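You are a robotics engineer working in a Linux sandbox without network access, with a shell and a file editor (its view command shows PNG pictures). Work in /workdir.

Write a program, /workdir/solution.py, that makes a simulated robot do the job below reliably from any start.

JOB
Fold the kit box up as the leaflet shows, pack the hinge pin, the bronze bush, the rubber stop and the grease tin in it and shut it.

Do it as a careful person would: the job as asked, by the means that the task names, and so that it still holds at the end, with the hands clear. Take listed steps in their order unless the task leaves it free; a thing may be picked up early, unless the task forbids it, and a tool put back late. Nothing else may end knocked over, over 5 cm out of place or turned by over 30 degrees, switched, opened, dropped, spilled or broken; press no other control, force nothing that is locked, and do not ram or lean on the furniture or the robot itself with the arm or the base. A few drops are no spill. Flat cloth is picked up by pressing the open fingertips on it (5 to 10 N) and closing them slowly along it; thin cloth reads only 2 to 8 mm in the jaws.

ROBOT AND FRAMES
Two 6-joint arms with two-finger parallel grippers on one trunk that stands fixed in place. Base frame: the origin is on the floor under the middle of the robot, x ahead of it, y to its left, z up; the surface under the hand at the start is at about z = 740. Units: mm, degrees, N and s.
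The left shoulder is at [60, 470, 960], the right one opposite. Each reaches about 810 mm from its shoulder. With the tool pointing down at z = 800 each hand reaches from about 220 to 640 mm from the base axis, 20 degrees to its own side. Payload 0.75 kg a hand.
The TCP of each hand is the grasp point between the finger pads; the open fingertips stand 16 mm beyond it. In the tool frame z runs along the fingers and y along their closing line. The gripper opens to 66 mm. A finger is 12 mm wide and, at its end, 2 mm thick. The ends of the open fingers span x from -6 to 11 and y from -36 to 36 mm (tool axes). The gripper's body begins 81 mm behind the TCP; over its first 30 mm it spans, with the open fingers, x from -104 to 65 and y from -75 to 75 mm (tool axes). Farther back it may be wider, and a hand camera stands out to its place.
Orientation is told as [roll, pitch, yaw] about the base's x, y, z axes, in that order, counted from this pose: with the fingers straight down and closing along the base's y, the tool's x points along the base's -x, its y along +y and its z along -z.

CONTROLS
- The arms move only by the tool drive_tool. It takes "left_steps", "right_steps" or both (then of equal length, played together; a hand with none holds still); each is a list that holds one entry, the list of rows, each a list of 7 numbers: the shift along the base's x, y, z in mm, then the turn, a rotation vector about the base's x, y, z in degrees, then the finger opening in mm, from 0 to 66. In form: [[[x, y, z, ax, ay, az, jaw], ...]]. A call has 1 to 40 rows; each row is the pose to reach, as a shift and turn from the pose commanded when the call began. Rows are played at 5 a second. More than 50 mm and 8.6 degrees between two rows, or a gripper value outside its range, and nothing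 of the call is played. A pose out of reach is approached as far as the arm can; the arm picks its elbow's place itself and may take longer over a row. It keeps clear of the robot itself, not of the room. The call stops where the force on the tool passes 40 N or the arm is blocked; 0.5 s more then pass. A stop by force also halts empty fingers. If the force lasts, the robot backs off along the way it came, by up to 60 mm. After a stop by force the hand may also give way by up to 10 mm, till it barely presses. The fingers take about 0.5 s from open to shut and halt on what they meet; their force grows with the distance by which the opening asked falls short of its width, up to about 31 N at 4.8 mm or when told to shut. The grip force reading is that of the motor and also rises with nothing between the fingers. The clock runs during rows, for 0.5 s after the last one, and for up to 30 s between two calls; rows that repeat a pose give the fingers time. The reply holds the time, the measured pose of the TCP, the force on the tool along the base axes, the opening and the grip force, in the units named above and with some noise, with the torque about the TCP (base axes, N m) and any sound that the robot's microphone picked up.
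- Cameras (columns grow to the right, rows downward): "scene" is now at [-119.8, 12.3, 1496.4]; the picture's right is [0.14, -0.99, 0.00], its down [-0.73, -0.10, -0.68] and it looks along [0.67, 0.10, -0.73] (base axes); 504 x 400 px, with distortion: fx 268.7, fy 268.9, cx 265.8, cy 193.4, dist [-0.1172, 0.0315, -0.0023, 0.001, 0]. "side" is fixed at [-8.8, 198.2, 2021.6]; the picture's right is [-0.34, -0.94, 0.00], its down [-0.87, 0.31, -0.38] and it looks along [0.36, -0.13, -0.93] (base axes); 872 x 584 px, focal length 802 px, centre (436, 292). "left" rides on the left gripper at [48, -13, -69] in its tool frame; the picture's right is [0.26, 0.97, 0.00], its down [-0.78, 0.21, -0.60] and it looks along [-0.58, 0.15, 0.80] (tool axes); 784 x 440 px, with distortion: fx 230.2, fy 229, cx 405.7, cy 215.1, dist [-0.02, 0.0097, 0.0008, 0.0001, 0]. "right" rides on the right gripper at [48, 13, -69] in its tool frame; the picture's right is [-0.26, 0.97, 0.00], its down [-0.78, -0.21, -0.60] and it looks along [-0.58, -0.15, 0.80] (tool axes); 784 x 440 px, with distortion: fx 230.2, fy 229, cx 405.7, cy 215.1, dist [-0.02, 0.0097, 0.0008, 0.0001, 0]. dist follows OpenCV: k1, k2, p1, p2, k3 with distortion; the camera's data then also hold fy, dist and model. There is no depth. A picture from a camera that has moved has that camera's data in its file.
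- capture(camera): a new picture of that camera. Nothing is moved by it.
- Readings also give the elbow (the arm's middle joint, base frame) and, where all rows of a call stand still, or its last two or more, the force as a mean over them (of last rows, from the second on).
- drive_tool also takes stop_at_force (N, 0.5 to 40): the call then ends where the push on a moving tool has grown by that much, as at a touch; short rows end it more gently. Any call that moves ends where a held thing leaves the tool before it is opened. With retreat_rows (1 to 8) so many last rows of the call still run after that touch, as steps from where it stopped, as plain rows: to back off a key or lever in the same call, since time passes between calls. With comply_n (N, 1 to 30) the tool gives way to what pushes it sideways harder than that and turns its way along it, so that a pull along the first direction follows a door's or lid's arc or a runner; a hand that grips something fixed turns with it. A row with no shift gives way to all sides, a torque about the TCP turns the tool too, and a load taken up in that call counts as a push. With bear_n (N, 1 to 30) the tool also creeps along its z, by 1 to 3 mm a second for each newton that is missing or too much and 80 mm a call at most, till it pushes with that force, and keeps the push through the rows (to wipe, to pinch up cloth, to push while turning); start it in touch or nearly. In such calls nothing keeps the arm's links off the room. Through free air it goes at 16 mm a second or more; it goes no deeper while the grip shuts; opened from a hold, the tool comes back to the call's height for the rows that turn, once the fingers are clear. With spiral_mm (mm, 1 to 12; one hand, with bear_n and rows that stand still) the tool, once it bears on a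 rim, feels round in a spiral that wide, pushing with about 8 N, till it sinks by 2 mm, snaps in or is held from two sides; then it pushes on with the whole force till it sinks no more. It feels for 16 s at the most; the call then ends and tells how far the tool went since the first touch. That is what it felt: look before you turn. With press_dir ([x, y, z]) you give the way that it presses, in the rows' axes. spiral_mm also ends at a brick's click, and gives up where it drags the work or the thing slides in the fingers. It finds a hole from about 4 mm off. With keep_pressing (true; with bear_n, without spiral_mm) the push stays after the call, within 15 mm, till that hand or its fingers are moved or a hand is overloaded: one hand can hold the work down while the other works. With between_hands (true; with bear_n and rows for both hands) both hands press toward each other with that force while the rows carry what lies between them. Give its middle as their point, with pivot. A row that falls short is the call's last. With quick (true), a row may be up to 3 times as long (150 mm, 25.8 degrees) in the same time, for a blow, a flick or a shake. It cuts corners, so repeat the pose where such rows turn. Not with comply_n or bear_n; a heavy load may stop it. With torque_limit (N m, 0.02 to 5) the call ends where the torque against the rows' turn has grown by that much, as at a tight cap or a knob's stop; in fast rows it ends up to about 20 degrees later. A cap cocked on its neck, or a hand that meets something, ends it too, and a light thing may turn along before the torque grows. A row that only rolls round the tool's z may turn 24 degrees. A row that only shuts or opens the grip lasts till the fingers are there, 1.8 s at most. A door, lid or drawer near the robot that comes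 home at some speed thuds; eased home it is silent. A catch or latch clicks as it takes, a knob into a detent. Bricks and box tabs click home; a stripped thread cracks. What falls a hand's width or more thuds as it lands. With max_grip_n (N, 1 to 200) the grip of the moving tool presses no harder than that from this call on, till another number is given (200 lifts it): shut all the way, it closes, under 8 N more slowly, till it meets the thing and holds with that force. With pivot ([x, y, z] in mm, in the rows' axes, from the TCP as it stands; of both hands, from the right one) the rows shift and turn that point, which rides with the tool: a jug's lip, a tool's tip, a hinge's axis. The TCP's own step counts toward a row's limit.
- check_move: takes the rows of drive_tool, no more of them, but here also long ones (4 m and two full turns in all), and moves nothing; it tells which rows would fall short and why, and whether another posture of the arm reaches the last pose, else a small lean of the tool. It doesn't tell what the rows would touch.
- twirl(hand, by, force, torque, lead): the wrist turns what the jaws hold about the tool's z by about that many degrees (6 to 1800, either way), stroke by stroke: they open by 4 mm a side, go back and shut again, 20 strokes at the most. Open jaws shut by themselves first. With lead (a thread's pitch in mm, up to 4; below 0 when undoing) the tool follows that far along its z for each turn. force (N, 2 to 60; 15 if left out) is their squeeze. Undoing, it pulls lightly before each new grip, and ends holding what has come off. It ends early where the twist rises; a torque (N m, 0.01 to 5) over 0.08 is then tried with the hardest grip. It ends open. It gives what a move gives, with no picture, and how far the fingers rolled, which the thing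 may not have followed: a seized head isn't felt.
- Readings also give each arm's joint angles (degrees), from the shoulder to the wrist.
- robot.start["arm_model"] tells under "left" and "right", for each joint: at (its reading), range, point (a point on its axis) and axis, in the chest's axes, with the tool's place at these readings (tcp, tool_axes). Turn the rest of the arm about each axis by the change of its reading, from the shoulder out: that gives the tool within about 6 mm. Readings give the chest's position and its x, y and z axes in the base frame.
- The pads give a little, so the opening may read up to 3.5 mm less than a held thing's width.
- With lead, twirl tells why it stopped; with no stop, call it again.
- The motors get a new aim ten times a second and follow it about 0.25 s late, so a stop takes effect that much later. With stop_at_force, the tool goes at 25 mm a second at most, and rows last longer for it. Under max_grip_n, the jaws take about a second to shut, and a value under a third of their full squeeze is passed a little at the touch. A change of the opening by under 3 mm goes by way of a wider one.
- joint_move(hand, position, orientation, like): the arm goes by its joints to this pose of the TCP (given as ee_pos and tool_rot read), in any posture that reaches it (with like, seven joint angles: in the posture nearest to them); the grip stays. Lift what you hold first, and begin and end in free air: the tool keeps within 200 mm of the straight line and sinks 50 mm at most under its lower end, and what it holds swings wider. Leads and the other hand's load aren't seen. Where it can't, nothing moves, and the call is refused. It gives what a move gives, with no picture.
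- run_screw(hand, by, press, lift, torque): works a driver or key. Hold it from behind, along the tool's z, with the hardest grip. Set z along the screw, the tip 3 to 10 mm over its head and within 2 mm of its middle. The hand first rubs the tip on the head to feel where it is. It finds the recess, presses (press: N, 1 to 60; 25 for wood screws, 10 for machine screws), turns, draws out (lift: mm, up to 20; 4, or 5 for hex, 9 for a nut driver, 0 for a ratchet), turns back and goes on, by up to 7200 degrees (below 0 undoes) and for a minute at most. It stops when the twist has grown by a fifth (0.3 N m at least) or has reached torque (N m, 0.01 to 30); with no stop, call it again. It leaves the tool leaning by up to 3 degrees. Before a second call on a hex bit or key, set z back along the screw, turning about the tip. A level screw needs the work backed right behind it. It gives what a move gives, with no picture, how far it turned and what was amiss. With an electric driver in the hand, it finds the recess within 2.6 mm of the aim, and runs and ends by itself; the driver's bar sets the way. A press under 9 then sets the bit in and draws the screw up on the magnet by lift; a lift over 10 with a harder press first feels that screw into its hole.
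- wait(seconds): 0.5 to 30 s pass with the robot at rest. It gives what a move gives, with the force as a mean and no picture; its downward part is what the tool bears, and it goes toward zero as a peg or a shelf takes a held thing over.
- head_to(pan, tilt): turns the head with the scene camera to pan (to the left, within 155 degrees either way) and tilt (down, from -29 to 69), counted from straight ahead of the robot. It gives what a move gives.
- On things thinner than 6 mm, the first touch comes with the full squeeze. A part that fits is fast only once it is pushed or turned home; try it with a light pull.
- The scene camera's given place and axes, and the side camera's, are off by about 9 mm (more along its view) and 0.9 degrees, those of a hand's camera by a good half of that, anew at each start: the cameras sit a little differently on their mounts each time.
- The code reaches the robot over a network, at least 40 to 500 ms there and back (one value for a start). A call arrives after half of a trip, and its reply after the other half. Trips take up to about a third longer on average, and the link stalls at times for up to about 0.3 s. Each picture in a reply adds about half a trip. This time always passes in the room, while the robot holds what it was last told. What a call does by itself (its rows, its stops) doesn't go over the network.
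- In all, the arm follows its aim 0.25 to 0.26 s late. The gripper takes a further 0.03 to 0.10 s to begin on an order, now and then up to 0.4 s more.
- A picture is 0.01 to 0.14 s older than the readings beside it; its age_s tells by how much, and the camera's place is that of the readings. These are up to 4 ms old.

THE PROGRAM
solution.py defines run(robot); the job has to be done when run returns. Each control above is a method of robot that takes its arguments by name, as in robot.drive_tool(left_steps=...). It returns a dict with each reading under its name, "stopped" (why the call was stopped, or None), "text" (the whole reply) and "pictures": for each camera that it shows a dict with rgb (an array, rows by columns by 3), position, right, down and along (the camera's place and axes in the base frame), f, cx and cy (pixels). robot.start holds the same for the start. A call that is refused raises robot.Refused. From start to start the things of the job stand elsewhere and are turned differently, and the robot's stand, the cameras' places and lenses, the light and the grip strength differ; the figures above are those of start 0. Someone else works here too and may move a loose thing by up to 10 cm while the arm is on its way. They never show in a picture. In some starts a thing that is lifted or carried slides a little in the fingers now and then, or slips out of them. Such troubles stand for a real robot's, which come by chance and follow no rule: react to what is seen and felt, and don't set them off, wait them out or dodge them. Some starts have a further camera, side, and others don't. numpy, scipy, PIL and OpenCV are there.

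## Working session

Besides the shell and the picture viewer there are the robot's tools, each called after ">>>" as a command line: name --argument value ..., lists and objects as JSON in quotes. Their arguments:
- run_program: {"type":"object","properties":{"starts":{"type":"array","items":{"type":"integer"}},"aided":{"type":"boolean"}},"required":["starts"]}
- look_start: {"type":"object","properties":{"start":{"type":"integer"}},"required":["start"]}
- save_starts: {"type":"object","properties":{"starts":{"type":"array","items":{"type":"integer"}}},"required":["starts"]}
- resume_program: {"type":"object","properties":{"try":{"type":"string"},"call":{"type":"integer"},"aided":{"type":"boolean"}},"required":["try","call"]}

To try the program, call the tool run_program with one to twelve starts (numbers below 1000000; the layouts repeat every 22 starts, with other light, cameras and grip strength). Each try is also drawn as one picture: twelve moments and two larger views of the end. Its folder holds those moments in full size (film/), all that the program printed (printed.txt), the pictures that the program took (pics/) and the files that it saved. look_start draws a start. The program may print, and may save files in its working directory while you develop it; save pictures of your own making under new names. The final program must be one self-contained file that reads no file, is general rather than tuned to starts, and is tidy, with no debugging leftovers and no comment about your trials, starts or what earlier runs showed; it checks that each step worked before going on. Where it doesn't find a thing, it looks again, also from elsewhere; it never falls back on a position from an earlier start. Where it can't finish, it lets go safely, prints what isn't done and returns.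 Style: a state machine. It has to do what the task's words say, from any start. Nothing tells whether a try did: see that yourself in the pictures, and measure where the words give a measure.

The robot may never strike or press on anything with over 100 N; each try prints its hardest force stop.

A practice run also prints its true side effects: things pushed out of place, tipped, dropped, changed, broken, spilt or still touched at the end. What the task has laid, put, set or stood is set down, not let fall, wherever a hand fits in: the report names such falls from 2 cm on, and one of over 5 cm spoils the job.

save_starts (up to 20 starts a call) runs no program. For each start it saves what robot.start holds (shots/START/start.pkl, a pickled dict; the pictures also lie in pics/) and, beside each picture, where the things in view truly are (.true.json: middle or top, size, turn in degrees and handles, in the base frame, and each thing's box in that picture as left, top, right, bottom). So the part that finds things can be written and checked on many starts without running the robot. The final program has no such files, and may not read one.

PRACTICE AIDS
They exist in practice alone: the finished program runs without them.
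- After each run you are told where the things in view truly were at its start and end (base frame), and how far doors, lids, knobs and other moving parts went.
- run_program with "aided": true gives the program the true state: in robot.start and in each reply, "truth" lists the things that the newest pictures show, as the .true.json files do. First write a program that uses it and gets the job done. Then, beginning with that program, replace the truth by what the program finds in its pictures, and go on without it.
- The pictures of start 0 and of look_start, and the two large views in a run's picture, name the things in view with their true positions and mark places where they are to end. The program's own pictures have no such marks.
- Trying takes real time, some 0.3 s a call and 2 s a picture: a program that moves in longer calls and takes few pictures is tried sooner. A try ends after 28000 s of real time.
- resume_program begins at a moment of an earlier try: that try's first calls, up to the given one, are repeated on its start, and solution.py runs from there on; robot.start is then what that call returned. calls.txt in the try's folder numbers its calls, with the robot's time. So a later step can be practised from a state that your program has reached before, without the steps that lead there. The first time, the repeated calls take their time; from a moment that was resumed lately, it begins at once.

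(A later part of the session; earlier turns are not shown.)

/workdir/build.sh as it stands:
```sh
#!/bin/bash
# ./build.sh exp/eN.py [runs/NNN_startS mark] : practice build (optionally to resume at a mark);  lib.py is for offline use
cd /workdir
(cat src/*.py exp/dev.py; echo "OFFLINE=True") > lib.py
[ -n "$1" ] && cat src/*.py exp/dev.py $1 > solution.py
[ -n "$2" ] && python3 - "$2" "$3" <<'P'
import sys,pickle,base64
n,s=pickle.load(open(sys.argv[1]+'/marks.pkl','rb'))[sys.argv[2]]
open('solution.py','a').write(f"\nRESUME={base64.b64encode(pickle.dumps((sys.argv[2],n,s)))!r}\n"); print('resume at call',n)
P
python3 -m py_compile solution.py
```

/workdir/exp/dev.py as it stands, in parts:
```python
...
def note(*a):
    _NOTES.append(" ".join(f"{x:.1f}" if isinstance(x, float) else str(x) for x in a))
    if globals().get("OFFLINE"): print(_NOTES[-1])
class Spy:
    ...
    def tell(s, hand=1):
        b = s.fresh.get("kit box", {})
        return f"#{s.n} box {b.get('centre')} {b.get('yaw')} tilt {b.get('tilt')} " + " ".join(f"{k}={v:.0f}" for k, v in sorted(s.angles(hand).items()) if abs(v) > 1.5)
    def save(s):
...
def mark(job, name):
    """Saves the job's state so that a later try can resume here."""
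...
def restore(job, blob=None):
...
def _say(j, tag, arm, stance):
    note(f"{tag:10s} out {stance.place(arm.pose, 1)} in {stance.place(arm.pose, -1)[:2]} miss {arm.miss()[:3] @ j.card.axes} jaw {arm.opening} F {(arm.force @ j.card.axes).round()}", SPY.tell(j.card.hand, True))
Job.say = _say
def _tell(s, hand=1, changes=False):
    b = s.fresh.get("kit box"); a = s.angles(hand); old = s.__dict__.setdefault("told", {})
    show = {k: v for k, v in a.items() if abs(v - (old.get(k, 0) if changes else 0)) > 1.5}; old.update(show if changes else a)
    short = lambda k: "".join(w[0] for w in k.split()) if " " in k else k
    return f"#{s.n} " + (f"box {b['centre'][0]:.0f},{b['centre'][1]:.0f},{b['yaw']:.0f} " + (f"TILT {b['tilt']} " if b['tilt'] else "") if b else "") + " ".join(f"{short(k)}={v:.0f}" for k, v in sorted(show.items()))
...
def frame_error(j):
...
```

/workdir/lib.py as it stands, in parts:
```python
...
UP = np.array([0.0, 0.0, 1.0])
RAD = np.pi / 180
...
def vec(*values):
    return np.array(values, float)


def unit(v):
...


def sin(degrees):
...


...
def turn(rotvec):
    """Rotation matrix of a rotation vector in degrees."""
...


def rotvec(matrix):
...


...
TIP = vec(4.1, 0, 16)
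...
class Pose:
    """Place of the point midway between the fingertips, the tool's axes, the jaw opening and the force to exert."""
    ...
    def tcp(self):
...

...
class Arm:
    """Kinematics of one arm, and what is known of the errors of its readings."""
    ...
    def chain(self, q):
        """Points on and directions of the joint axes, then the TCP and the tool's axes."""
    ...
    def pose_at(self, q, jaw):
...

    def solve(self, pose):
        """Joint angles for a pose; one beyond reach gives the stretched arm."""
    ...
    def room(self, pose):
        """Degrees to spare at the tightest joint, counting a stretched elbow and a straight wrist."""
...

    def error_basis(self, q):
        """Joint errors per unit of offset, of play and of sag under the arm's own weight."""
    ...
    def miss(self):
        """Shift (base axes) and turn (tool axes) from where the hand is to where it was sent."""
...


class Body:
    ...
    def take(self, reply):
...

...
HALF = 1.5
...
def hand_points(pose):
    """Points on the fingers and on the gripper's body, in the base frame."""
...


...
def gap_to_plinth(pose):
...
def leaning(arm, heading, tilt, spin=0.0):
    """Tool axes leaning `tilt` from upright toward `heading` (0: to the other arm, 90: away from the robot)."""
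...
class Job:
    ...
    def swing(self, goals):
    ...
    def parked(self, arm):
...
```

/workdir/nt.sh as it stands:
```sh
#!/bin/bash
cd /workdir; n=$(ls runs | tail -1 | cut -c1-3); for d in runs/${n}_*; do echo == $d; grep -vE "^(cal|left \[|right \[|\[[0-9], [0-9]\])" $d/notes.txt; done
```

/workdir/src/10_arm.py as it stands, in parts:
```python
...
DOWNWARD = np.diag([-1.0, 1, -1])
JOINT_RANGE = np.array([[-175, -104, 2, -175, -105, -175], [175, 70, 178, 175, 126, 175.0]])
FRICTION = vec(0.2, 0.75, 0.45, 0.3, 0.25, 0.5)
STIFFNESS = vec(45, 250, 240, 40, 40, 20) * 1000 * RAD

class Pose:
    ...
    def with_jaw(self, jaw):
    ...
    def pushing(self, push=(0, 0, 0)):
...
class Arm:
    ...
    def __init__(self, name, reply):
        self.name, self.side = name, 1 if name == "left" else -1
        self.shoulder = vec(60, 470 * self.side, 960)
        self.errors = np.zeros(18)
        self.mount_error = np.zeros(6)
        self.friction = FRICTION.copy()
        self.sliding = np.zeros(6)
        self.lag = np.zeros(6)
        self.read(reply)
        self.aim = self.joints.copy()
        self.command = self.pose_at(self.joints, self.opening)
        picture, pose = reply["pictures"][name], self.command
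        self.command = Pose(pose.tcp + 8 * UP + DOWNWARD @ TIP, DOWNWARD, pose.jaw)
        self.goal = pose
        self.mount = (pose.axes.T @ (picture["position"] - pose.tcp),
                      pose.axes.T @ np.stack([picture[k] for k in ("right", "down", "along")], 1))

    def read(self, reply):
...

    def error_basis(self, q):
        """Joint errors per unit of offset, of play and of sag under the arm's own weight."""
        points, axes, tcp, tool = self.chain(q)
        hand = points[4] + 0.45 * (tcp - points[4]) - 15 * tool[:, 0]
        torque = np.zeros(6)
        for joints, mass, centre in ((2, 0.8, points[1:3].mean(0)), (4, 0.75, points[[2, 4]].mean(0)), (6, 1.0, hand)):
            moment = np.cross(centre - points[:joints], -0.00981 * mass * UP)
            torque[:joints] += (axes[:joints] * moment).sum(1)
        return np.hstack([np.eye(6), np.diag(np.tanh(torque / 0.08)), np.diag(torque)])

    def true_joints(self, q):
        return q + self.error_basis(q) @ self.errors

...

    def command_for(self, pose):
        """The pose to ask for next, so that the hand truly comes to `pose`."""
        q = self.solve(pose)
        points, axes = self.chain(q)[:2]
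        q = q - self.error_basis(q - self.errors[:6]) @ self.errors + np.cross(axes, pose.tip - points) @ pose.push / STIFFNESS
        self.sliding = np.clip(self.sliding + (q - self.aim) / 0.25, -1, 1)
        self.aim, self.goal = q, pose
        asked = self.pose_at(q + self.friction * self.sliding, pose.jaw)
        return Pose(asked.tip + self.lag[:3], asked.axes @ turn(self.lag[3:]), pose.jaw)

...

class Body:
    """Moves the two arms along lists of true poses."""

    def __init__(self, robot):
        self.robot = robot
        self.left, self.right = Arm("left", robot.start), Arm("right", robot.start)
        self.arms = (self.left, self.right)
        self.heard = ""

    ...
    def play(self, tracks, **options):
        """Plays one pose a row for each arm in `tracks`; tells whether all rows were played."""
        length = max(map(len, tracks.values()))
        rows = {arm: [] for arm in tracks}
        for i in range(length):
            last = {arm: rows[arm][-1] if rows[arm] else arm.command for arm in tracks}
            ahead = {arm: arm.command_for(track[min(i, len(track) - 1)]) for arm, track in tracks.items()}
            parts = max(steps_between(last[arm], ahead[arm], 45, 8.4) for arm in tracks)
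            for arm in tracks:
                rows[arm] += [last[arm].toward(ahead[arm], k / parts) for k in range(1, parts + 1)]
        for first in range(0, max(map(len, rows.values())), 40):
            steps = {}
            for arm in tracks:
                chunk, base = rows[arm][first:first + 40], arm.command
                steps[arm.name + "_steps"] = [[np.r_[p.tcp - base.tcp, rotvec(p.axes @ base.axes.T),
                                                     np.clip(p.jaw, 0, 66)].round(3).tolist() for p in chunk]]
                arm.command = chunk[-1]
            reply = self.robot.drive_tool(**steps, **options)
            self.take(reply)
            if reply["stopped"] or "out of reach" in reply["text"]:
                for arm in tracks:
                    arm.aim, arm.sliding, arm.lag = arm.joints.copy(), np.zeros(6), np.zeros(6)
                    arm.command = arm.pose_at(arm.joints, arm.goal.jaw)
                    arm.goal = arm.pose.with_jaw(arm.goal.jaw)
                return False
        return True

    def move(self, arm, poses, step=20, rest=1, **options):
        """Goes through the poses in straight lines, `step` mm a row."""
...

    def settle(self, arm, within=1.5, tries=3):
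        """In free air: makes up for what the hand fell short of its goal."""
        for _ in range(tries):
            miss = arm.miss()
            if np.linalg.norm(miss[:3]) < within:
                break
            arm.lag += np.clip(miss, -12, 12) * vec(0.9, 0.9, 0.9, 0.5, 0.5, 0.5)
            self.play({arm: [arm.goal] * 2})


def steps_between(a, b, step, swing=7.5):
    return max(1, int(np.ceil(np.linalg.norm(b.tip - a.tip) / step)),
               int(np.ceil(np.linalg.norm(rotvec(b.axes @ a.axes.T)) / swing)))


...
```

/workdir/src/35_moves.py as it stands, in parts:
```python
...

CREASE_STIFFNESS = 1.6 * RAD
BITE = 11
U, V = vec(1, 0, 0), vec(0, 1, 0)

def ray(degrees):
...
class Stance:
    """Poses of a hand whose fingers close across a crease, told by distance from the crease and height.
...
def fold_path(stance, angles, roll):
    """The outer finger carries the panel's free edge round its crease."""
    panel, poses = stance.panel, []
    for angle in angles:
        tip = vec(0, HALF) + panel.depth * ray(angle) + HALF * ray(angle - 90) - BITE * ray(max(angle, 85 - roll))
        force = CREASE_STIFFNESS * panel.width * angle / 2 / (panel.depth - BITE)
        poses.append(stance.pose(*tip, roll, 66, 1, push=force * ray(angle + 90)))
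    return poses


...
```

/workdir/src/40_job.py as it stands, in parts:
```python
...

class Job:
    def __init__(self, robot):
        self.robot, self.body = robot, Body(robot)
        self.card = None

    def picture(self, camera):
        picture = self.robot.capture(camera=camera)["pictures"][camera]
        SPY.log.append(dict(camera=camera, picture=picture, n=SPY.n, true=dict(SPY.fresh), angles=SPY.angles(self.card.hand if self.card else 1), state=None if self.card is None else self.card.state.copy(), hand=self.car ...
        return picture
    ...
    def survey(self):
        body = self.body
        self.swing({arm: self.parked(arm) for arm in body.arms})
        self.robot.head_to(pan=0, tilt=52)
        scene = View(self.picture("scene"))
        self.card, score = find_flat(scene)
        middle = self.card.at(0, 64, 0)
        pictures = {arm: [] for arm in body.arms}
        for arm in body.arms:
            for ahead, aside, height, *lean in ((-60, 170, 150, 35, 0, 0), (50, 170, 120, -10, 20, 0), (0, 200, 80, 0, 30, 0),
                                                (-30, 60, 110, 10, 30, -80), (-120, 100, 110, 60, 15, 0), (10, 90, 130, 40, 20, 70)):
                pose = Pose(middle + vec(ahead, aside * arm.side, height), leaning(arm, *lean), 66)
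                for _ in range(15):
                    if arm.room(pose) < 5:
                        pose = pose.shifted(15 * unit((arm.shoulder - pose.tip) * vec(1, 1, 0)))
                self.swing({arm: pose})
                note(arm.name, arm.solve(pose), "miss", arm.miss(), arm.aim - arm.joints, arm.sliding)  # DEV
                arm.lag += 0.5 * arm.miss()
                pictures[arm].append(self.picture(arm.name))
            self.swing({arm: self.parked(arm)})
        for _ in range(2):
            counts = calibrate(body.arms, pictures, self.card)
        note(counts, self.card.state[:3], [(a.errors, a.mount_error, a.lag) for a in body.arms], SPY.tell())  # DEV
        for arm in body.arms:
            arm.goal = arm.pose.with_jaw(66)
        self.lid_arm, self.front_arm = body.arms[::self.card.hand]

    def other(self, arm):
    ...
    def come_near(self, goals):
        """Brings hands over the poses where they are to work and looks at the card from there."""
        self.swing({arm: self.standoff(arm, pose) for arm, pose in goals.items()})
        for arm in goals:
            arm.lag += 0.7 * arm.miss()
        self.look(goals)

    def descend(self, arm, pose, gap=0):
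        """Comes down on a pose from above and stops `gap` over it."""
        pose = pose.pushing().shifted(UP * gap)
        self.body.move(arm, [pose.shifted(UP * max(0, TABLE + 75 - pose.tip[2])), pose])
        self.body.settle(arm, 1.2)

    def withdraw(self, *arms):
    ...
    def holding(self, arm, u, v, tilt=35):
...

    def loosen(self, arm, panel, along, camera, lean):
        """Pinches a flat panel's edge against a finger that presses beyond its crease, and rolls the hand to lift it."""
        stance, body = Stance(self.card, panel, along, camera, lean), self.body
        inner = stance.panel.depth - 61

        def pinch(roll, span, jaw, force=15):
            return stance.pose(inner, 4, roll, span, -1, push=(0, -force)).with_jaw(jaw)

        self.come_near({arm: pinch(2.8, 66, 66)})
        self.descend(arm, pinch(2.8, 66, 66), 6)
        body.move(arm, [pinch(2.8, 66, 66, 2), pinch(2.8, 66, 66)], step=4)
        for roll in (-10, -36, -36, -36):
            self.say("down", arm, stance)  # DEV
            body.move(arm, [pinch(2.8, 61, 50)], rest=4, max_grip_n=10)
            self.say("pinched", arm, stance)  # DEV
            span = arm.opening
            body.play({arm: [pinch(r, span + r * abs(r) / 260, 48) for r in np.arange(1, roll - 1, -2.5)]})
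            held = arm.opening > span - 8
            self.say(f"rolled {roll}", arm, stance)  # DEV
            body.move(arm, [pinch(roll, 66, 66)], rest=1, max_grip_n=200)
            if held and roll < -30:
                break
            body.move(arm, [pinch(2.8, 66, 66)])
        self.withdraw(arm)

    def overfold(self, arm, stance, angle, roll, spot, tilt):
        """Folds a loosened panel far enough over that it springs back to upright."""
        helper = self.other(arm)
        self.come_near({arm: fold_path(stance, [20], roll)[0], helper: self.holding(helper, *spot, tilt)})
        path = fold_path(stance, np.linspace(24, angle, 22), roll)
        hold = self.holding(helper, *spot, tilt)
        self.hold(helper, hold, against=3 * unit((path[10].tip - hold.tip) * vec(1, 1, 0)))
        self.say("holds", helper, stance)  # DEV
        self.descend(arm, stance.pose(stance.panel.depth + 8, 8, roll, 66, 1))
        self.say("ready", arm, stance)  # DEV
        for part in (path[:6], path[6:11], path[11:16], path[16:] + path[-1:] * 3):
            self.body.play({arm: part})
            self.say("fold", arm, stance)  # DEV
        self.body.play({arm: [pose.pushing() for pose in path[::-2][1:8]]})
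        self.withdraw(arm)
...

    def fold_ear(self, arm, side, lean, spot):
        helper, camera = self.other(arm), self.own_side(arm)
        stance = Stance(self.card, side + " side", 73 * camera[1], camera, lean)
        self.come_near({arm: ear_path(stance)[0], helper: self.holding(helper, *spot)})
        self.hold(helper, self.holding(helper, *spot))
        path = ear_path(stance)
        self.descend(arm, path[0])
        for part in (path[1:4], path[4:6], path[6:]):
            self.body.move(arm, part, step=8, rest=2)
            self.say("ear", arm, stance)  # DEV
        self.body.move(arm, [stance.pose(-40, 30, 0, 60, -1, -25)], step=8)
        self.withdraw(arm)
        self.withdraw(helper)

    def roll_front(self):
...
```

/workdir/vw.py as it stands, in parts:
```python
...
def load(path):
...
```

```bash
cd /workdir; cat > exp/e10.py <<'E'
def run(robot):
    j=Job(Spy(robot)); b=j.body; rng=np.random.default_rng(1); SPY.abort=False
    try:
        for a in b.arms:
            p=j.parked(a)
            r=j.robot.joint_move(hand=a.name,position=p.tcp.round(3).tolist(),orientation=Rotation.from_matrix(p.axes*vec(-1,1,-1)).as_euler('xyz',degrees=True).round(3).tolist())
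            a.command=p; a.goal=p; b.take(r); a.aim=a.solve(p); note(r['t'],a.miss())
        for i in range(60):
            goals={}
            for a in b.arms:
                while True:
                    if i%2: p=a.pose_at(a.solve(a.goal)+rng.choice([-1,1],6)*rng.uniform(1,3,6),66)
                    else: p=Pose(vec(rng.uniform(330,520),a.side*rng.uniform(130,300),rng.uniform(850,900)),leaning(a,rng.uniform(-20,70),rng.uniform(0,38),rng.uniform(-90,90)),66)
                    if a.room(p)>(2 if i%2 else 7) and p.tip[2]>800 and gap_to_plinth(p)>40 and np.vstack(hand_points(p))[:,0].max()<590: break
                goals[a]=p
            j.swing(goals)
    except Exception: note(traceback.format_exc(limit=-4)[-900:])
    finally: SPY.save()
E
./build.sh exp/e10.py
```

```text
(no output)
```

>>> run_program --starts '[13,7,15]' --aided true

```text
start 13: the program ran to its end; ended at 154 s after 62 calls; force stops 0; side effects: none; picture: runs/017_start13/film.png
truly, at the start (base frame, mm): kit box middle [455.0, -109.0, 741.0], turned 5.0 degrees; hinge pin middle [421.0, -362.0, 750.0], turned 17.0 degrees; kit box inside top [455.0, -108.0, 743.0], turned 5.0 degrees; bronze bush middle [277.0, -309.0, 750.0], turned -140.0 degrees; rubber stop middle [362.0, 298.0, 750.0], turned -116.0 degrees; grease tin middle [318.0, 422.0, 750.0], turned -96.0 degrees; kit box left lid wing middle [331.0, 80.0, 741.0], turned to 0.0 degrees (shut 90.0, open 0.0); kit box lid middle [436.0, 87.0, 741.0], turned to 0.0 degrees (shut 90.0, open 0.0); kit box left back ear middle [330.0, -20.0, 741.0], turned to 0.0 degrees (shut 90.0, open 0.0); kit box lid flap middle [427.0, 178.0, 741.0], turned to 0.0 degrees (shut 90.0, open 0.0); kit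 box left front ear middle [349.0, -223.0, 741.0], turned to -0.0 degrees (shut 90.0, open 0.0); kit box back wall middle [445.0, -9.0, 741.0], turned to -0.0 degrees (shut 90.0, open 0.0); kit box left side middle [339.0, -121.0, 741.0], turned to 0.0 degrees (shut 90.0, open 0.0); kit box front wall middle [465.0, -210.0, 741.0], turned to -0.0 degrees (shut 90.0, open 0.0); kit box wall top middle [467.0, -238.0, 741.0], turned to -0.0 degrees (shut 90.0, open 0.0); kit box inner wall middle [470.0, -265.0, 741.0], turned to 0.0 degrees (shut 90.0, open 0.0)
truly, at the end (base frame, mm): kit box middle [455.0, -109.0, 741.0], turned 5.0 degrees; hinge pin middle [421.0, -362.0, 750.0], turned 17.0 degrees; kit box inside top [455.0, -108.0, 743.0], turned 5.0 degrees; bronze bush middle [277.0, -309.0, 750.0], turned -140.0 degrees; rubber stop middle [362.0, 298.0, 750.0], turned -116.0 degrees; grease tin middle [318.0, 422.0, 750.0], turned -96.0 degrees; kit box left front ear middle [349.0, -223.0, 741.0], turned to -0.0 degrees (shut 90.0, open 0.0); kit box wall top middle [467.0, -238.0, 741.0], turned to -0.0 degrees (shut 90.0, open 0.0); kit box front wall middle [465.0, -210.0, 741.0], turned to -0.0 degrees (shut 90.0, open 0.0); kit box inner wall middle [470.0, -265.0, 741.0], turned to 0.0 degrees (shut 90.0, open 0.0); kit box left side middle [339.0, -121.0, 741.0], turned to 0.0 degrees (shut 90.0, open 0.0); kit box lid flap middle [427.0, 178.0, 741.0], turned to 0.0 degrees (shut 90.0, open 0.0); kit box lid middle [436.0, 87.0, 741.0], turned to 0.0 degrees (shut 90.0, open 0.0); kit box right front ear middle [580.0, -200.0, 741.0], turned to -0.0 degrees (shut 90.0, open 0.0); kit box left lid wing middle [331.0, 80.0, 741.0], turned to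 0.0 degrees (shut 90.0, open 0.0); kit box right lid wing middle [541.0, 100.0, 741.0], turned to 0.0 degrees (shut 90.0, open 0.0)
truly, parts that move: kit box left lid wing turns from 90 (shut) to 0 (open) degrees: 0 at the start, 0 to 0 on the way, 0 at the end; kit box lid turns from 90 (shut) to 0 (open) degrees: 0 at the start, 0 to 0 on the way, 0 at the end; kit box left back ear turns from 90 (shut) to 0 (open) degrees: 0 at the start, 0 to 0 on the way, 0 at the end; kit box lid flap turns from 90 (shut) to 0 (open) degrees: 0 at the start, 0 to 0 on the way, 0 at the end; kit box left front ear turns from 90 (shut) to 0 (open) degrees: -0 at the start, -0 to -0 on the way, -0 at the end; kit box back wall turns from 90 (shut) to 0 (open) degrees: -0 at the start, -0 to -0 on the way, -0 at the end; kit box left side turns from 90 (shut) to 0 (open) degrees: 0 at the start, 0 to 0 on the way, 0 at the end; kit box front wall turns from 90 (shut) to 0 (open) degrees: -0 at the start, -0 to -0 on the way, -0 at the end

start 7: the program ran to its end; ended at 166 s after 62 calls; force stops 0; side effects: none; picture: runs/017_start7/film.png
truly, at the start (base frame, mm): kit box middle [432.0, -84.0, 741.0], turned -1.0 degrees; hinge pin middle [478.0, -337.0, 750.0], turned 81.0 degrees; kit box inside top [432.0, -82.0, 743.0], turned -1.0 degrees; bronze bush middle [440.0, -486.0, 750.0], turned -165.0 degrees; rubber stop middle [397.0, 404.0, 750.0], turned -94.0 degrees; grease tin middle [635.0, 325.0, 750.0], turned -130.0 degrees; kit box wall top middle [431.0, -213.0, 741.0], turned to -0.0 degrees (shut 90.0, open 0.0); kit box front wall middle [431.0, -185.0, 741.0], turned to -0.0 degrees (shut 90.0, open 0.0); kit box inner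 wall middle [430.0, -241.0, 741.0], turned to -0.0 degrees (shut 90.0, open 0.0); kit box left front ear middle [315.0, -185.0, 741.0], turned to -0.0 degrees (shut 90.0, open 0.0); kit box left lid wing middle [329.0, 118.0, 741.0], turned to 0.0 degrees (shut 90.0, open 0.0); kit box right front ear middle [547.0, -188.0, 741.0], turned to -0.0 degrees (shut 90.0, open 0.0); kit box left side middle [316.0, -83.0, 741.0], turned to 0.0 degrees (shut 90.0, open 0.0); kit box lid middle [435.0, 113.0, 741.0], turned to 0.0 degrees (shut 90.0, open 0.0); kit box left back ear middle [317.0, 18.0, 741.0], turned to 0.0 degrees (shut 90.0, open 0.0); kit box right side middle [548.0, -86.0, 741.0], turned to 0.0 degrees (shut 90.0, open 0.0)
truly, at the end (base frame, mm): kit box middle [432.0, -84.0, 741.0], turned -1.0 degrees; hinge pin middle [478.0, -337.0, 750.0], turned 81.0 degrees; kit box inside top [432.0, -82.0, 743.0], turned -1.0 degrees; bronze bush middle [440.0, -486.0, 750.0], turned -165.0 degrees; rubber stop middle [397.0, 404.0, 750.0], turned -94.0 degrees; grease tin middle [635.0, 325.0, 750.0], turned -130.0 degrees; kit box inner wall middle [430.0, -241.0, 741.0], turned to -0.0 degrees (shut 90.0, open 0.0); kit box wall top middle [431.0, -213.0, 741.0], turned to -0.0 degrees (shut 90.0, open 0.0); kit box front wall middle [431.0, -185.0, 741.0], turned to -0.0 degrees (shut 90.0, open 0.0); kit box left front ear middle [315.0, -185.0, 741.0], turned to -0.0 degrees (shut 90.0, open 0.0); kit box lid flap middle [436.0, 205.0, 741.0], turned to 0.0 degrees (shut 90.0, open 0.0); kit box lid middle [435.0, 113.0, 741.0], turned to 0.0 degrees (shut 90.0, open 0.0); kit box right front ear middle [547.0, -188.0, 741.0], turned to -0.0 degrees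 (shut 90.0, open 0.0); kit box left side middle [316.0, -83.0, 741.0], turned to 0.0 degrees (shut 90.0, open 0.0); kit box left lid wing middle [329.0, 118.0, 741.0], turned to 0.0 degrees (shut 90.0, open 0.0); kit box right lid wing middle [540.0, 115.0, 741.0], turned to 0.0 degrees (shut 90.0, open 0.0)
truly, parts that move: kit box wall top turns from 90 (shut) to 0 (open) degrees: -0 at the start, -0 to -0 on the way, -0 at the end; kit box front wall turns from 90 (shut) to 0 (open) degrees: -0 at the start, -0 to -0 on the way, -0 at the end; kit box inner wall turns from 90 (shut) to 0 (open) degrees: -0 at the start, -0 to -0 on the way, -0 at the end; kit box left front ear turns from 90 (shut) to 0 (open) degrees: -0 at the start, -0 to -0 on the way, -0 at the end; kit box left lid wing turns from 90 (shut) to 0 (open) degrees: 0 at the start, 0 to 0 on the way, 0 at the end; kit box right front ear turns from 90 (shut) to 0 (open) degrees: -0 at the start, -0 to -0 on the way, -0 at the end; kit box left side turns from 90 (shut) to 0 (open) degrees: 0 at the start, 0 to 0 on the way, 0 at the end; kit box lid turns from 90 (shut) to 0 (open) degrees: 0 at the start, 0 to 0 on the way, 0 at the end

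start 15: the program ran to its end; ended at 163 s after 62 calls; force stops 0; side effects: none; picture: runs/017_start15/film.png
truly, at the start (base frame, mm): kit box middle [444.0, -2.0, 741.0], turned 7.0 degrees; hinge pin middle [511.0, -447.0, 750.0], turned 6.0 degrees; kit box inside top [443.0, 0.0, 743.0], turned 7.0 degrees; bronze bush middle [581.0, -298.0, 750.0], turned -167.0 degrees; rubber stop middle [392.0, 365.0, 750.0], turned -19.0 degrees; grease tin middle [634.0, 233.0, 750.0], turned -178.0 degrees; kit box left front ear middle [341.0, -117.0, 741.0], turned to -0.0 degrees (shut 90.0, open 0.0); kit box left side middle [328.0, -15.0, 741.0], turned to 0.0 degrees (shut 90.0, open 0.0); kit box wall top middle [459.0, -130.0, 741.0], turned to -0.0 degrees (shut 90.0, open 0.0); kit box front wall middle [456.0, -102.0, 741.0], turned to -0.0 degrees (shut 90.0, open 0.0); kit box inner wall middle [462.0, -157.0, 741.0], turned to -0.0 degrees (shut 90.0, open 0.0); kit box left back ear middle [316.0, 85.0, 741.0], turned to 0.0 degrees (shut 90.0, open 0.0); kit box left lid wing middle [315.0, 185.0, 741.0], turned to 0.0 degrees (shut 90.0, open 0.0); kit box back wall middle [432.0, 99.0, 741.0], turned to -0.0 degrees (shut 90.0, open 0.0); kit box right front ear middle [571.0, -89.0, 741.0], turned to -0.0 degrees (shut 90.0, open 0.0); kit box lid middle [420.0, 194.0, 741.0], turned to 0.0 degrees (shut 90.0, open 0.0)
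truly, at the end (base frame, mm): kit box middle [444.0, -2.0, 741.0], turned 7.0 degrees; hinge pin middle [511.0, -447.0, 750.0], turned 6.0 degrees; kit box inside top [443.0, 0.0, 743.0], turned 7.0 degrees; bronze bush middle [581.0, -298.0, 750.0], turned -167.0 degrees; rubber stop middle [392.0, 365.0, 750.0], turned -19.0 degrees; grease tin middle [634.0, 233.0, 750.0], turned -178.0 degrees; kit box inner wall middle [462.0, -157.0, 741.0], turned to -0.0 degrees (shut 90.0, open 0.0); kit box left front ear middle [341.0, -117.0, 741.0], turned to -0.0 degrees (shut 90.0, open 0.0); kit box wall top middle [459.0, -130.0, 741.0], turned to -0.0 degrees (shut 90.0, open 0.0); kit box lid middle [420.0, 194.0, 741.0], turned to 0.0 degrees (shut 90.0, open 0.0); kit box front wall middle [456.0, -102.0, 741.0], turned to -0.0 degrees (shut 90.0, open 0.0); kit box back wall middle [432.0, 99.0, 741.0], turned to -0.0 degrees (shut 90.0, open 0.0); kit box left lid wing middle [315.0, 185.0, 741.0], turned to 0.0 degrees (shut 90.0, open 0.0); kit box lid flap middle [409.0, 285.0, 741.0], turned to 0.0 degrees (shut 90.0, open 0.0); kit box right lid wing middle [525.0, 210.0, 741.0], turned to 0.0 degrees (shut 90.0, open 0.0); kit box left back ear middle [316.0, 85.0, 741.0], turned to 0.0 degrees (shut 90.0, open 0.0)
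truly, parts that move: kit box left front ear turns from 90 (shut) to 0 (open) degrees: -0 at the start, -0 to -0 on the way, -0 at the end; kit box left side turns from 90 (shut) to 0 (open) degrees: 0 at the start, 0 to 0 on the way, 0 at the end; kit box wall top turns from 90 (shut) to 0 (open) degrees: -0 at the start, -0 to -0 on the way, -0 at the end; kit box front wall turns from 90 (shut) to 0 (open) degrees: -0 at the start, -0 to -0 on the way, -0 at the end; kit box inner wall turns from 90 (shut) to 0 (open) degrees: -0 at the start, -0 to -0 on the way, -0 at the end; kit box left back ear turns from 90 (shut) to 0 (open) degrees: 0 at the start, 0 to 0 on the way, 0 at the end; kit box left lid wing turns from 90 (shut) to 0 (open) degrees: 0 at the start, 0 to 0 on the way, 0 at the end; kit box back wall turns from 90 (shut) to 0 (open) degrees: -0 at the start, -0 to -0 on the way, -0 at the end
```

```bash
cd /workdir; ./nt.sh | cut -c1-160 | head -20; cat > exp/k3.py <<'E'
import sys; sys.path.insert(0,'.')
from lib import *
from scipy.optimize import least_squares
np.set_printoptions(precision=2)
st=pickle.load(open('shots/13/start.pkl','rb'))
for run in sys.argv[1:]:
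  calls=pickle.load(open(run+'/calls.pkl','rb'))[2:]
  for row,name in enumerate(('left','right')):
    a=Arm(name,st); C=[c[name] for c in calls]
    G=np.array([np.diag(a.error_basis(c['q'])[:,12:]) for c in C]); Q=np.array([c['q'] for c in C]); S=np.array([c['s'] for c in C]); DQ=np.abs(np.diff(Q,axis=0,prepend=0))
    def D(x): return np.array([a.solve(Pose(c['P'][0]+x[:3]-c['P'][1]@TIP+c['P'][1]@turn(x[3:])@TIP,c['P'][1]@turn(x[3:]),0)) for c in C])-Q
    def res(x,show=False):
        d=D(x); out=[];ks=[]
        for j in range(6):
            m=(np.abs(S[:,j])==1)&(DQ[:,j]>0.5)
            A=np.c_[S[:,j],G[:,j]+1e-9,S[:,j]*np.abs(G[:,j])][m]; k=np.linalg.lstsq(A,d[m,j],rcond=1e-4)[0]; out.append(A@k-d[m,j]); ks.append(np.r_[k,out[-1].std()])
        if show: ks=np.array(ks).T; print(run[-7:],name,'x',x,'\n  fr',ks[0],'sag',ks[1],'\n  load-fr',ks[2],'res',ks[3])
        return np.r_[np.concatenate(out),x*0.01]
    x=least_squares(res,np.zeros(6)).x; res(x,True)
print(G.min(0),G.max(0))
E
python3 exp/k3.py runs/017*
```

```text
== runs/017_start13
2.0 [ 1.4  0.6  4.8 -0.2 -1.   0. ]
3.5 [ 1.8 -1.4  5.   0.3 -1.4 -0.2]
== runs/017_start15
1.9 [ 0.5  0.7  4.9 -0.2 -1.1  0.3]
3.7 [ 0.8 -0.4  5.3  0.3 -1.1 -0.2]
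== runs/017_start7
1.7 [ 0.9  1.5  5.2 -0.3 -1.4  0.2]
3.4 [ 0.9 -1.6  4.4  0.  -1.  -0.3]
start13 left x [ 0.82 -1.17 -0.11  0.03 -0.09 -0.03] 
  fr [ 0.22 -0.16  1.07  0.1   0.04  0.31] sag [ 0.   -0.12 -0.21 -0.86 -0.64  1.91] 
  load-fr [ 0.    0.11 -0.18 -0.02 -0.06  1.18] res [0.15 0.14 0.19 0.2  0.19 0.32]
start13 right x [-0.37  0.34  0.18 -0.01  0.05 -0.15] 
  fr [0.26 0.38 0.57 0.1  0.16 0.35] sag [ 0.   -0.15 -0.14 -0.16 -0.05  0.1 ] 
  load-fr [ 0.    0.04 -0.05 -0.12 -0.34 -1.9 ] res [0.11 0.16 0.27 0.15 0.23 0.21]
start15 left x [-0.77 -0.14 -0.05  0.05 -0.06 -0.08] 
  fr [0.24 0.22 0.76 0.11 0.08 0.24] sag [ 0.   -0.16 -0.1  -0.68 -0.36 -1.86] 
  load-fr [ 0.    0.06 -0.09  0.19  0.17  2.14] res [0.14 0.13 0.17 0.18 0.22 0.31]
start15 right x [ 1.08  0.47 -0.88  0.03  0.01 -0.02] 
  fr [ 0.11  0.11 -0.27  0.04 -0.03  0.34] sag [ 0.   -0.11 -0.2   0.06 -0.07  4.33] 
  load-fr [ 0.    0.07  0.16  0.56  0.71 -2.77] res [0.13 0.18 0.23 0.13 0.24 0.22]
_start7 left x [ 0.16 -0.57 -0.65  0.02 -0.04 -0.06] 
  fr [0.18 0.07 0.45 0.12 0.12 0.28] sag [ 0.   -0.13 -0.14 -0.71 -0.61 -0.46] 
  load-fr [ 0.    0.08 -0.03  0.06  0.21 -0.25] res [0.15 0.17 0.16 0.21 0.22 0.29]
_start7 right x [ 0.29  0.26  0.03  0.03  0.04 -0.12] 
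  fr [0.17 0.19 0.58 0.06 0.05 0.19] sag [ 0.   -0.13 -0.19 -0.11  0.16 -1.83] 
  load-fr [ 0.    0.06 -0.02  0.34  0.24  7.23] res [0.13 0.14 0.19 0.18 0.18 0.29]
[ 0.    5.07  2.88 -0.51 -0.22 -0.05] [0.   9.11 4.28 0.14 0.48 0.07]
```

```bash
cd /workdir; cat > exp/k4.py <<'E'
import sys; sys.path.insert(0,'.')
from lib import *
np.set_printoptions(precision=2)
st=pickle.load(open('shots/13/start.pkl','rb'))
img=np.full((600,1500,3),255,np.uint8)
for run in sys.argv[1:]:
  calls=pickle.load(open(run+'/calls.pkl','rb'))[2:]
  for row,name in enumerate(('left','right')):
    a=Arm(name,st); C=[c[name] for c in calls]
    G=np.array([np.diag(a.error_basis(c['q'])[:,12:]) for c in C]); Q=np.array([c['q'] for c in C]); S=np.array([c['s'] for c in C]); d=np.array([c['cmd'] for c in C])-Q
    DQ=np.diff(Q,axis=0,prepend=0)
    R=[];K=[]
    for j in range(6):
        A=np.c_[S[:,j],G[:,j]+1e-9,np.ones(len(Q)),Q[:,j]/100]; k=np.linalg.lstsq(A,d[:,j],rcond=1e-4)[0]; R.append(d[:,j]-A@k); K.append(k)
        if run==sys.argv[1]:
            gx=Q[:,j]
            for i,(g,y,s) in enumerate(zip(gx,d[:,j]-k[1]*G[:,j]*(j in(1,2)),S[:,j])): cv2.circle(img,(int(j*250+20+210*(g-gx.min())/np.ptp(gx)),int(row*300+150-y*100)),3 if i%2 else 5,(255,0,0) if s>.9 else (0,0,255) if s<-.9 else (0,150,0),-1 if i%2 else 1)
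            for y in(-1,0,1): cv2.line(img,(j*250+10,row*300+150-y*100),(j*250+240,row*300+150-y*100),(0,0,0) if y==0 else (200,200,200))
    R=np.array(R).T
    print(run[-7:],name,'res',R.std(0),'pairdiff',(R[1::2]-R[::2]).std(0),'fr',np.array(K)[:,0],'perq',np.array(K)[:,3])
cv2.imwrite('pics/v.png',img)
E
python3 exp/k4.py runs/017*
```

```text
start13 left res [0.15 0.18 0.2  0.23 0.2  0.33] pairdiff [0.19 0.24 0.23 0.27 0.2  0.45] fr [0.25 0.56 0.41 0.09 0.08 0.32] perq [ 0.17 -1.65 -0.26  0.59 -0.15  0.15]
start13 right res [0.11 0.18 0.25 0.18 0.22 0.24] pairdiff [0.16 0.26 0.33 0.22 0.31 0.32] fr [0.25 0.63 0.43 0.09 0.12 0.28] perq [-0.19 -0.9   0.19 -0.03 -0.45  0.05]
start15 left res [0.15 0.16 0.19 0.18 0.21 0.29] pairdiff [0.14 0.21 0.22 0.27 0.27 0.37] fr [0.23 0.59 0.44 0.17 0.08 0.29] perq [-0.04  0.57  0.02 -0.01 -0.51  0.03]
start15 right res [0.13 0.17 0.26 0.19 0.24 0.24] pairdiff [0.17 0.23 0.34 0.26 0.33 0.33] fr [0.13 0.65 0.35 0.09 0.13 0.31] perq [ 0.28 -1.5  -0.14 -0.21 -0.55 -0.26]
_start7 left res [0.14 0.19 0.17 0.22 0.22 0.3 ] pairdiff [0.15 0.25 0.21 0.29 0.25 0.39] fr [0.2  0.61 0.36 0.13 0.14 0.27] perq [-0.01 -2.76  0.45  0.04 -0.05 -0.06]
_start7 right res [0.13 0.16 0.2  0.22 0.19 0.3 ] pairdiff [0.17 0.2  0.23 0.35 0.22 0.35] fr [0.16 0.64 0.45 0.1  0.08 0.37] perq [ 0.36  0.86  0.42  0.55 -0.17 -0.05]
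```

View /workdir/pics/v.png

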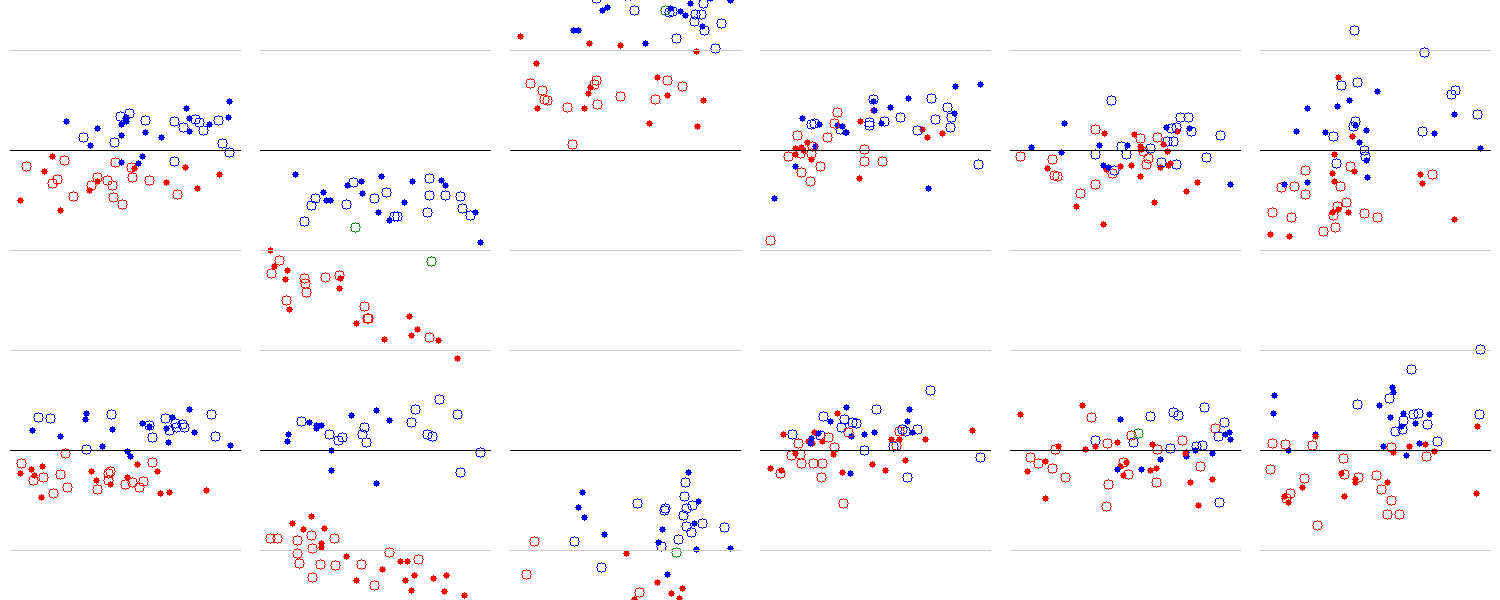

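```bash
cd /workdir; cat >> exp/k4.py <<'E'
    
X=[]
for q,r in zip(Q,R):
    pts,ax,tcp,T=a.chain(q); X.append(np.r_[(np.cross(ax,tcp-pts).T*RAD)@r, ax.T@r])
print(np.std(X,0)); print(np.corrcoef(R.T))
E
python3 exp/k4.py runs/017_start13 | tail -7; python3 - <<'E'
import pickle,sys
sys.path.insert(0,'/workdir')
from lib import *
np.set_printoptions(precision=2)
for s in range(6):
    st=pickle.load(open(f'/workdir/shots/{s}/start.pkl','rb'))
    a=Arm('left',st); print(a.joints-np.delete(st['left_joint angles'],2), a.joints-np.array([j['at'] for j in st['arm_model']['left']['joints']])[[0,1,3,4,5,6]] if 'joints' in st['arm_model']['left'] and len(st['arm_model']['left']['joints'])==7 else '', a.mount[0], rotvec(a.mount[1]))
E
```

```text
[0.89 0.87 0.97 0.13 0.15 0.14]
[[ 1.    0.12 -0.   -0.26 -0.18  0.43]
 [ 0.12  1.   -0.69 -0.    0.22  0.17]
 [-0.   -0.69  1.    0.11 -0.63 -0.33]
 [-0.26 -0.    0.11  1.   -0.14 -0.71]
 [-0.18  0.22 -0.63 -0.14  1.    0.24]
 [ 0.43  0.17 -0.33 -0.71  0.24  1.  ]]
[ 0.02  0.01  0.04 -0.05  0.01  0.1 ]  [ 47.32 -12.63 -69.4 ] [-31.11 -23.99  72.43]
[ 0.05 -0.09  0.13 -0.02 -0.05  0.04]  [ 48.05 -12.47 -69.66] [-31.25 -23.84  72.51]
[-0.01 -0.04 -0.02 -0.02 -0.03  0.09]  [ 47.92 -12.87 -69.45] [-31.25 -24.03  72.5 ]
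[ 0.04  0.09 -0.13 -0.1   0.06  0.03]  [ 47.7  -12.96 -69.26] [-31.03 -24.02  72.41]
[ 0.03  0.   -0.01 -0.09 -0.05  0.03]  [ 47.73 -11.93 -69.58] [-31.07 -23.94  72.39]
[ 0.02 -0.07  0.04  0.03 -0.07  0.01]  [ 47.62 -13.14 -69.38] [-31.14 -23.86  72.55]
```

```bash
cd /workdir; python3 - <<'E'
import re
p='src/10_arm.py'; s=open(p).read()
s=s.replace('''FRICTION = vec(0.2, 0.75, 0.45, 0.3, 0.25, 0.5)
STIFFNESS = vec(45, 250, 240, 40, 40, 20) * 1000 * RAD''','''FRICTION = vec(0.2, 0.62, 0.42, 0.11, 0.1, 0.3)
SAG = vec(0, 0.135, 0.16, 0.4, 0.3, 0)
STIFFNESS = vec(45, 260, 230, 55, 40, 15) * 1000 * RAD''')
a=s.index('        self.friction = FRICTION.copy()'); b=s.index('        self.mount = (')
s=s[:a]+'''        self.sliding = np.zeros(6)
        self.lag = np.zeros(6)
        self.read(reply)
        self.aim = self.joints.copy()
        self.command = self.goal = pose = self.pose
        picture = reply["pictures"][name]
'''+s[b:]
a=s.index('    def error_basis'); b=s.index('    def true_joints')
s=s[:a]+'''    def weight(self, q):
        """Torques of the arm's own weight about its joints."""
        points, axes, tcp, tool = self.chain(q)
        hand = points[4] + 0.45 * (tcp - points[4]) - 15 * tool[:, 0]
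        torque = np.zeros(6)
        for joints, mass, centre in ((2, 0.8, points[1:3].mean(0)), (4, 0.75, points[[2, 4]].mean(0)), (6, 1.0, hand)):
            moment = np.cross(centre - points[:joints], -0.00981 * mass * UP)
            torque[:joints] += (axes[:joints] * moment).sum(1)
        return torque

    def error_basis(self, q):
        """Joint errors per unit of offset, of play and of bending under the arm's own weight."""
        torque = self.weight(q)
        return np.hstack([np.eye(6), np.diag(np.tanh(torque / 0.08)), np.diag(torque)])

'''+s[b:]
a=s.index('    def command_for'); b=s.index('class Body')
s=s[:a]+'''    def levers(self, pose):
        """Joint torques per unit of force at the fingertips."""
        points, axes = self.chain(self.solve(pose))[:2]
        return np.cross(axes, pose.tip - points)

    def command_for(self, pose):
        """The pose to ask for next, so that the hand truly comes to `pose`."""
        q = self.solve(pose)
        q = q - self.error_basis(q - self.errors[:6]) @ self.errors + self.levers(pose) @ pose.push / STIFFNESS
        self.sliding = np.clip(self.sliding + (q + self.lag - self.aim) / 0.2, -1, 1)
        self.aim, self.goal = q + self.lag, pose
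        return self.pose_at(self.aim + FRICTION * self.sliding - SAG * self.weight(q), pose.jaw)

    def miss(self):
        """The way from where the fingertips are to where they were sent."""
        return self.goal.tip - self.pose.tip

    def force_for(self, way):
        """The force that bends the arm by that way."""
        levers = self.levers(self.goal)
        return np.linalg.solve(levers.T @ (levers * RAD / STIFFNESS[:, None]), way)

    def learn_lag(self, gain):
        """In free air: takes note of how far the joints fell short."""
        self.lag = self.lag + gain * np.clip(self.aim - self.lag - self.joints, -1.5, 1.5)


'''+s[b:]
s=s.replace('''arm.aim, arm.sliding, arm.lag = arm.joints.copy(), np.zeros(6), np.zeros(6)''','''arm.aim, arm.sliding = arm.joints + arm.lag, np.zeros(6)''')
a=s.index('    def settle'); b=s.index('def steps_between')
s=s[:a]+'''    def go(self, arm, pose):
        """Goes through free air by the joints, after which the commanded pose is known exactly."""
        command = arm.command_for(pose)
        angles = Rotation.from_matrix(command.axes @ DOWNWARD).as_euler("xyz", degrees=True)
        self.take(self.robot.joint_move(hand=arm.name, position=command.tcp.tolist(), orientation=angles.tolist()))
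        arm.command = command

    def settle(self, arm, within=2.0):
        """In free air: makes up for what the hand fell short of its goal."""
        for _ in range(4):
            if np.linalg.norm(arm.miss()) < within:
                break
            arm.learn_lag(0.6)
            self.play({arm: [arm.goal]})

    def follow(self, arm, poses, step=6, most=10):
        """Goes through the poses against what resists, pushing harder as the hand falls behind."""
        extra = np.zeros(3)
        for pose in poses:
            if not self.move(arm, [pose.pushing(pose.push + extra)], step, rest=0):
                return False
            SPY.trace(arm)  # DEV
            extra = extra + 0.7 * arm.force_for(arm.miss())
            extra *= min(1, most / np.linalg.norm(extra))
        return True


'''+s[b:]
open(p,'w').write(s)

p='src/40_job.py'; s=open(p).read()
s=s.replace('''        self.swing({arm: self.parked(arm) for arm in body.arms})
        self.robot''','''        for arm in body.arms:
            body.go(arm, self.parked(arm))
        self.robot''')
s=s.replace('''                note(arm.name, arm.solve(pose), "miss", arm.miss(), arm.aim - arm.joints, arm.sliding)  # DEV
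                arm.lag += 0.5 * arm.miss()
''','''                arm.learn_lag(0.25)
''')
s=s.replace("arm.lag += 0.7 * arm.miss()","arm.learn_lag(0.3)").replace("self.body.settle(arm, 1.2)","self.body.settle(arm)")
a=s.index('    def loosen'); b=s.index('    def fold_ear')
s=s[:a]+'''    def loosen(self, arm, panel, along, camera, lean):
        """Pinches a flat panel's edge against a finger that presses beyond its crease, and rolls the hand to lift it."""
        stance, body = Stance(self.card, panel, along, camera, lean), self.body
        depth = stance.panel.depth

        def pinch(roll, span, force):
            height = 3.5 - span * sin(roll)
            return stance.pose(np.sqrt(depth ** 2 - (height - HALF) ** 2), height, roll, span, 1, push=(0, -force))

        self.come_near({arm: stance.pose(depth + 4.5, 0.5, 3, 66, 1)})
        start = stance.pose(depth + 4.5, 0.5, 3, 66, 1)
        self.hold(arm, start, PRESS)
        self.say("down", arm, stance)  # DEV
        body.move(arm, [pinch(3, 61, PRESS).with_jaw(50)], rest=3, max_grip_n=8)
        self.say("pinched", arm, stance)  # DEV
        span, track = arm.opening, []
        for part in np.linspace(0, 1, 18):
            pose = pinch(3 - 38 * part, span - 10 * part, PRESS - 10 * part ** 2)
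            track.append(pose.with_jaw(pose.jaw - 2.5))
        body.play({arm: track}, max_grip_n=18)
        self.say("rolled", arm, stance)  # DEV
        body.move(arm, [arm.pose.with_jaw(arm.opening + 6)], max_grip_n=200)
        self.withdraw(arm)

    def overfold(self, arm, stance, angle, roll, spot, tilt):
        """Folds a loosened panel far enough over that it springs back to upright."""
        helper = self.other(arm)
        self.come_near({arm: fold_path(stance, [20], roll)[0], helper: self.holding(helper, *spot, tilt)})
        path = fold_path(stance, np.r_[np.linspace(28, angle, 11), angle], roll)
        hold = self.holding(helper, *spot, tilt)
        self.hold(helper, hold, against=1.5 * unit((path[5].tip - hold.tip) * vec(1, 1, 0)))
        SPY.stance = stance  # DEV
        self.descend(arm, stance.pose(stance.panel.depth + 8, 7, roll, 66, 1))
        self.body.follow(arm, path)
        self.body.move(arm, [pose.pushing() for pose in path[9:3:-1]], step=10)
        self.withdraw(arm)
        self.withdraw(helper)

'''+s[b:]
s=s.replace("class Job:","PRESS = 19\n\n\nclass Job:")
open(p,'w').write(s)

p='src/35_moves.py'; s=open(p).read()
s=s.replace("CREASE_STIFFNESS = 1.6 * RAD\nBITE = 11\n","CREASE_TORQUE = 1.0\n")
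a=s.index('        tip = vec(0, HALF) + panel.depth'); b=s.index('        poses.append(stance.pose(*tip, roll, 66, 1')
s=s[:a]+'''        bite = np.interp(angle, (25, 80), (12, 17))
        tip = vec(0, HALF) + panel.depth * ray(angle) + HALF * ray(angle - 90) - bite * ray(max(angle, 85 - roll))
        force = CREASE_TORQUE * panel.width * min(1, (angle - 20) / 90) / (panel.depth - bite)
'''+s[b:]
open(p,'w').write(s)

p='exp/dev.py'; s=open(p).read()
s=s.replace('''Job.say = _say''','''Job.say = _say
def _trace(s, arm):
    st = s.__dict__.get("stance")
    if st: note(f"  . out {st.place(arm.pose, 1)} in {st.place(arm.pose, -1)[:2]} miss {arm.miss() @ st.card.axes} push {arm.goal.push @ st.card.axes}", s.tell(st.card.hand, True))
Spy.trace = _trace''').replace("arm.miss()[:3]","arm.miss()")
open(p,'w').write(s)
E
cat > exp/e9.py <<'E'
def run(robot):
    j=Job(Spy(robot)); b=j.body
    F=lambda: j.front_arm; L=lambda: j.lid_arm
    def park(a): j.swing({a:j.parked(a)})
    def centre():
        place=vec(425,-50*j.card.hand,0)
        for _ in range(3):
            j.look(b.arms)
            if np.abs((j.card.state[:3]-place)*vec(1,1,3)).max()<12: break
            j.drag(place)
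    def crack(arm,name,*a):
        for _ in range(3):
            j.loosen(arm,name,*a); j.look(b.arms); note(name,j.card[name],SPY.tell(j.card.hand))
            if j.card[name]>7: break
    steps=dict(
     survey=lambda:(j.survey(),frame_error(j)),
     drag=centre,
     c_ns=lambda:(park(L()),crack(F(),'near side',-15,-V,5)),
     c_fs=lambda:crack(F(),'far side',-25,-V,25),
     c_in=lambda:crack(F(),'inner',0,-U,0),
     c_nw=lambda:(park(F()),crack(L(),'near wing',15,V,5)),
     c_fw=lambda:crack(L(),'far wing',15,V,20),
     c_fl=lambda:crack(L(),'flap',0,-U,0),
     drag2=centre,
     o_ns=lambda:j.overfold(F(),Stance(j.card,'near side',-15,-V,20),153,5,(45,35),35),
     o_fs=lambda:j.overfold(F(),Stance(j.card,'far side',-15,-V,33),153,5,(-40,35),35),
     e_nb=lambda:j.fold_ear(L(),'near',15,(10,0)),
     e_fb=lambda:j.fold_ear(L(),'far',38,(-10,10)),
     e_nf=lambda:j.fold_ear(F(),'near',15,(0,10)),
     e_ff=lambda:j.fold_ear(F(),'far',25,(0,10)),
     roll=lambda:j.roll_front(),
     end=lambda:j.look(b.arms))
    try:
        at=restore(j); names=list(steps)
        for n in names[names.index(at) if at else 0:]:
            if n!='survey': mark(j,n)
            steps[n]()
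    except Exception: note(traceback.format_exc(limit=-4)[-500:])
    finally: SPY.save()
E
./build.sh exp/e9.py
```

```text
(no output)
```

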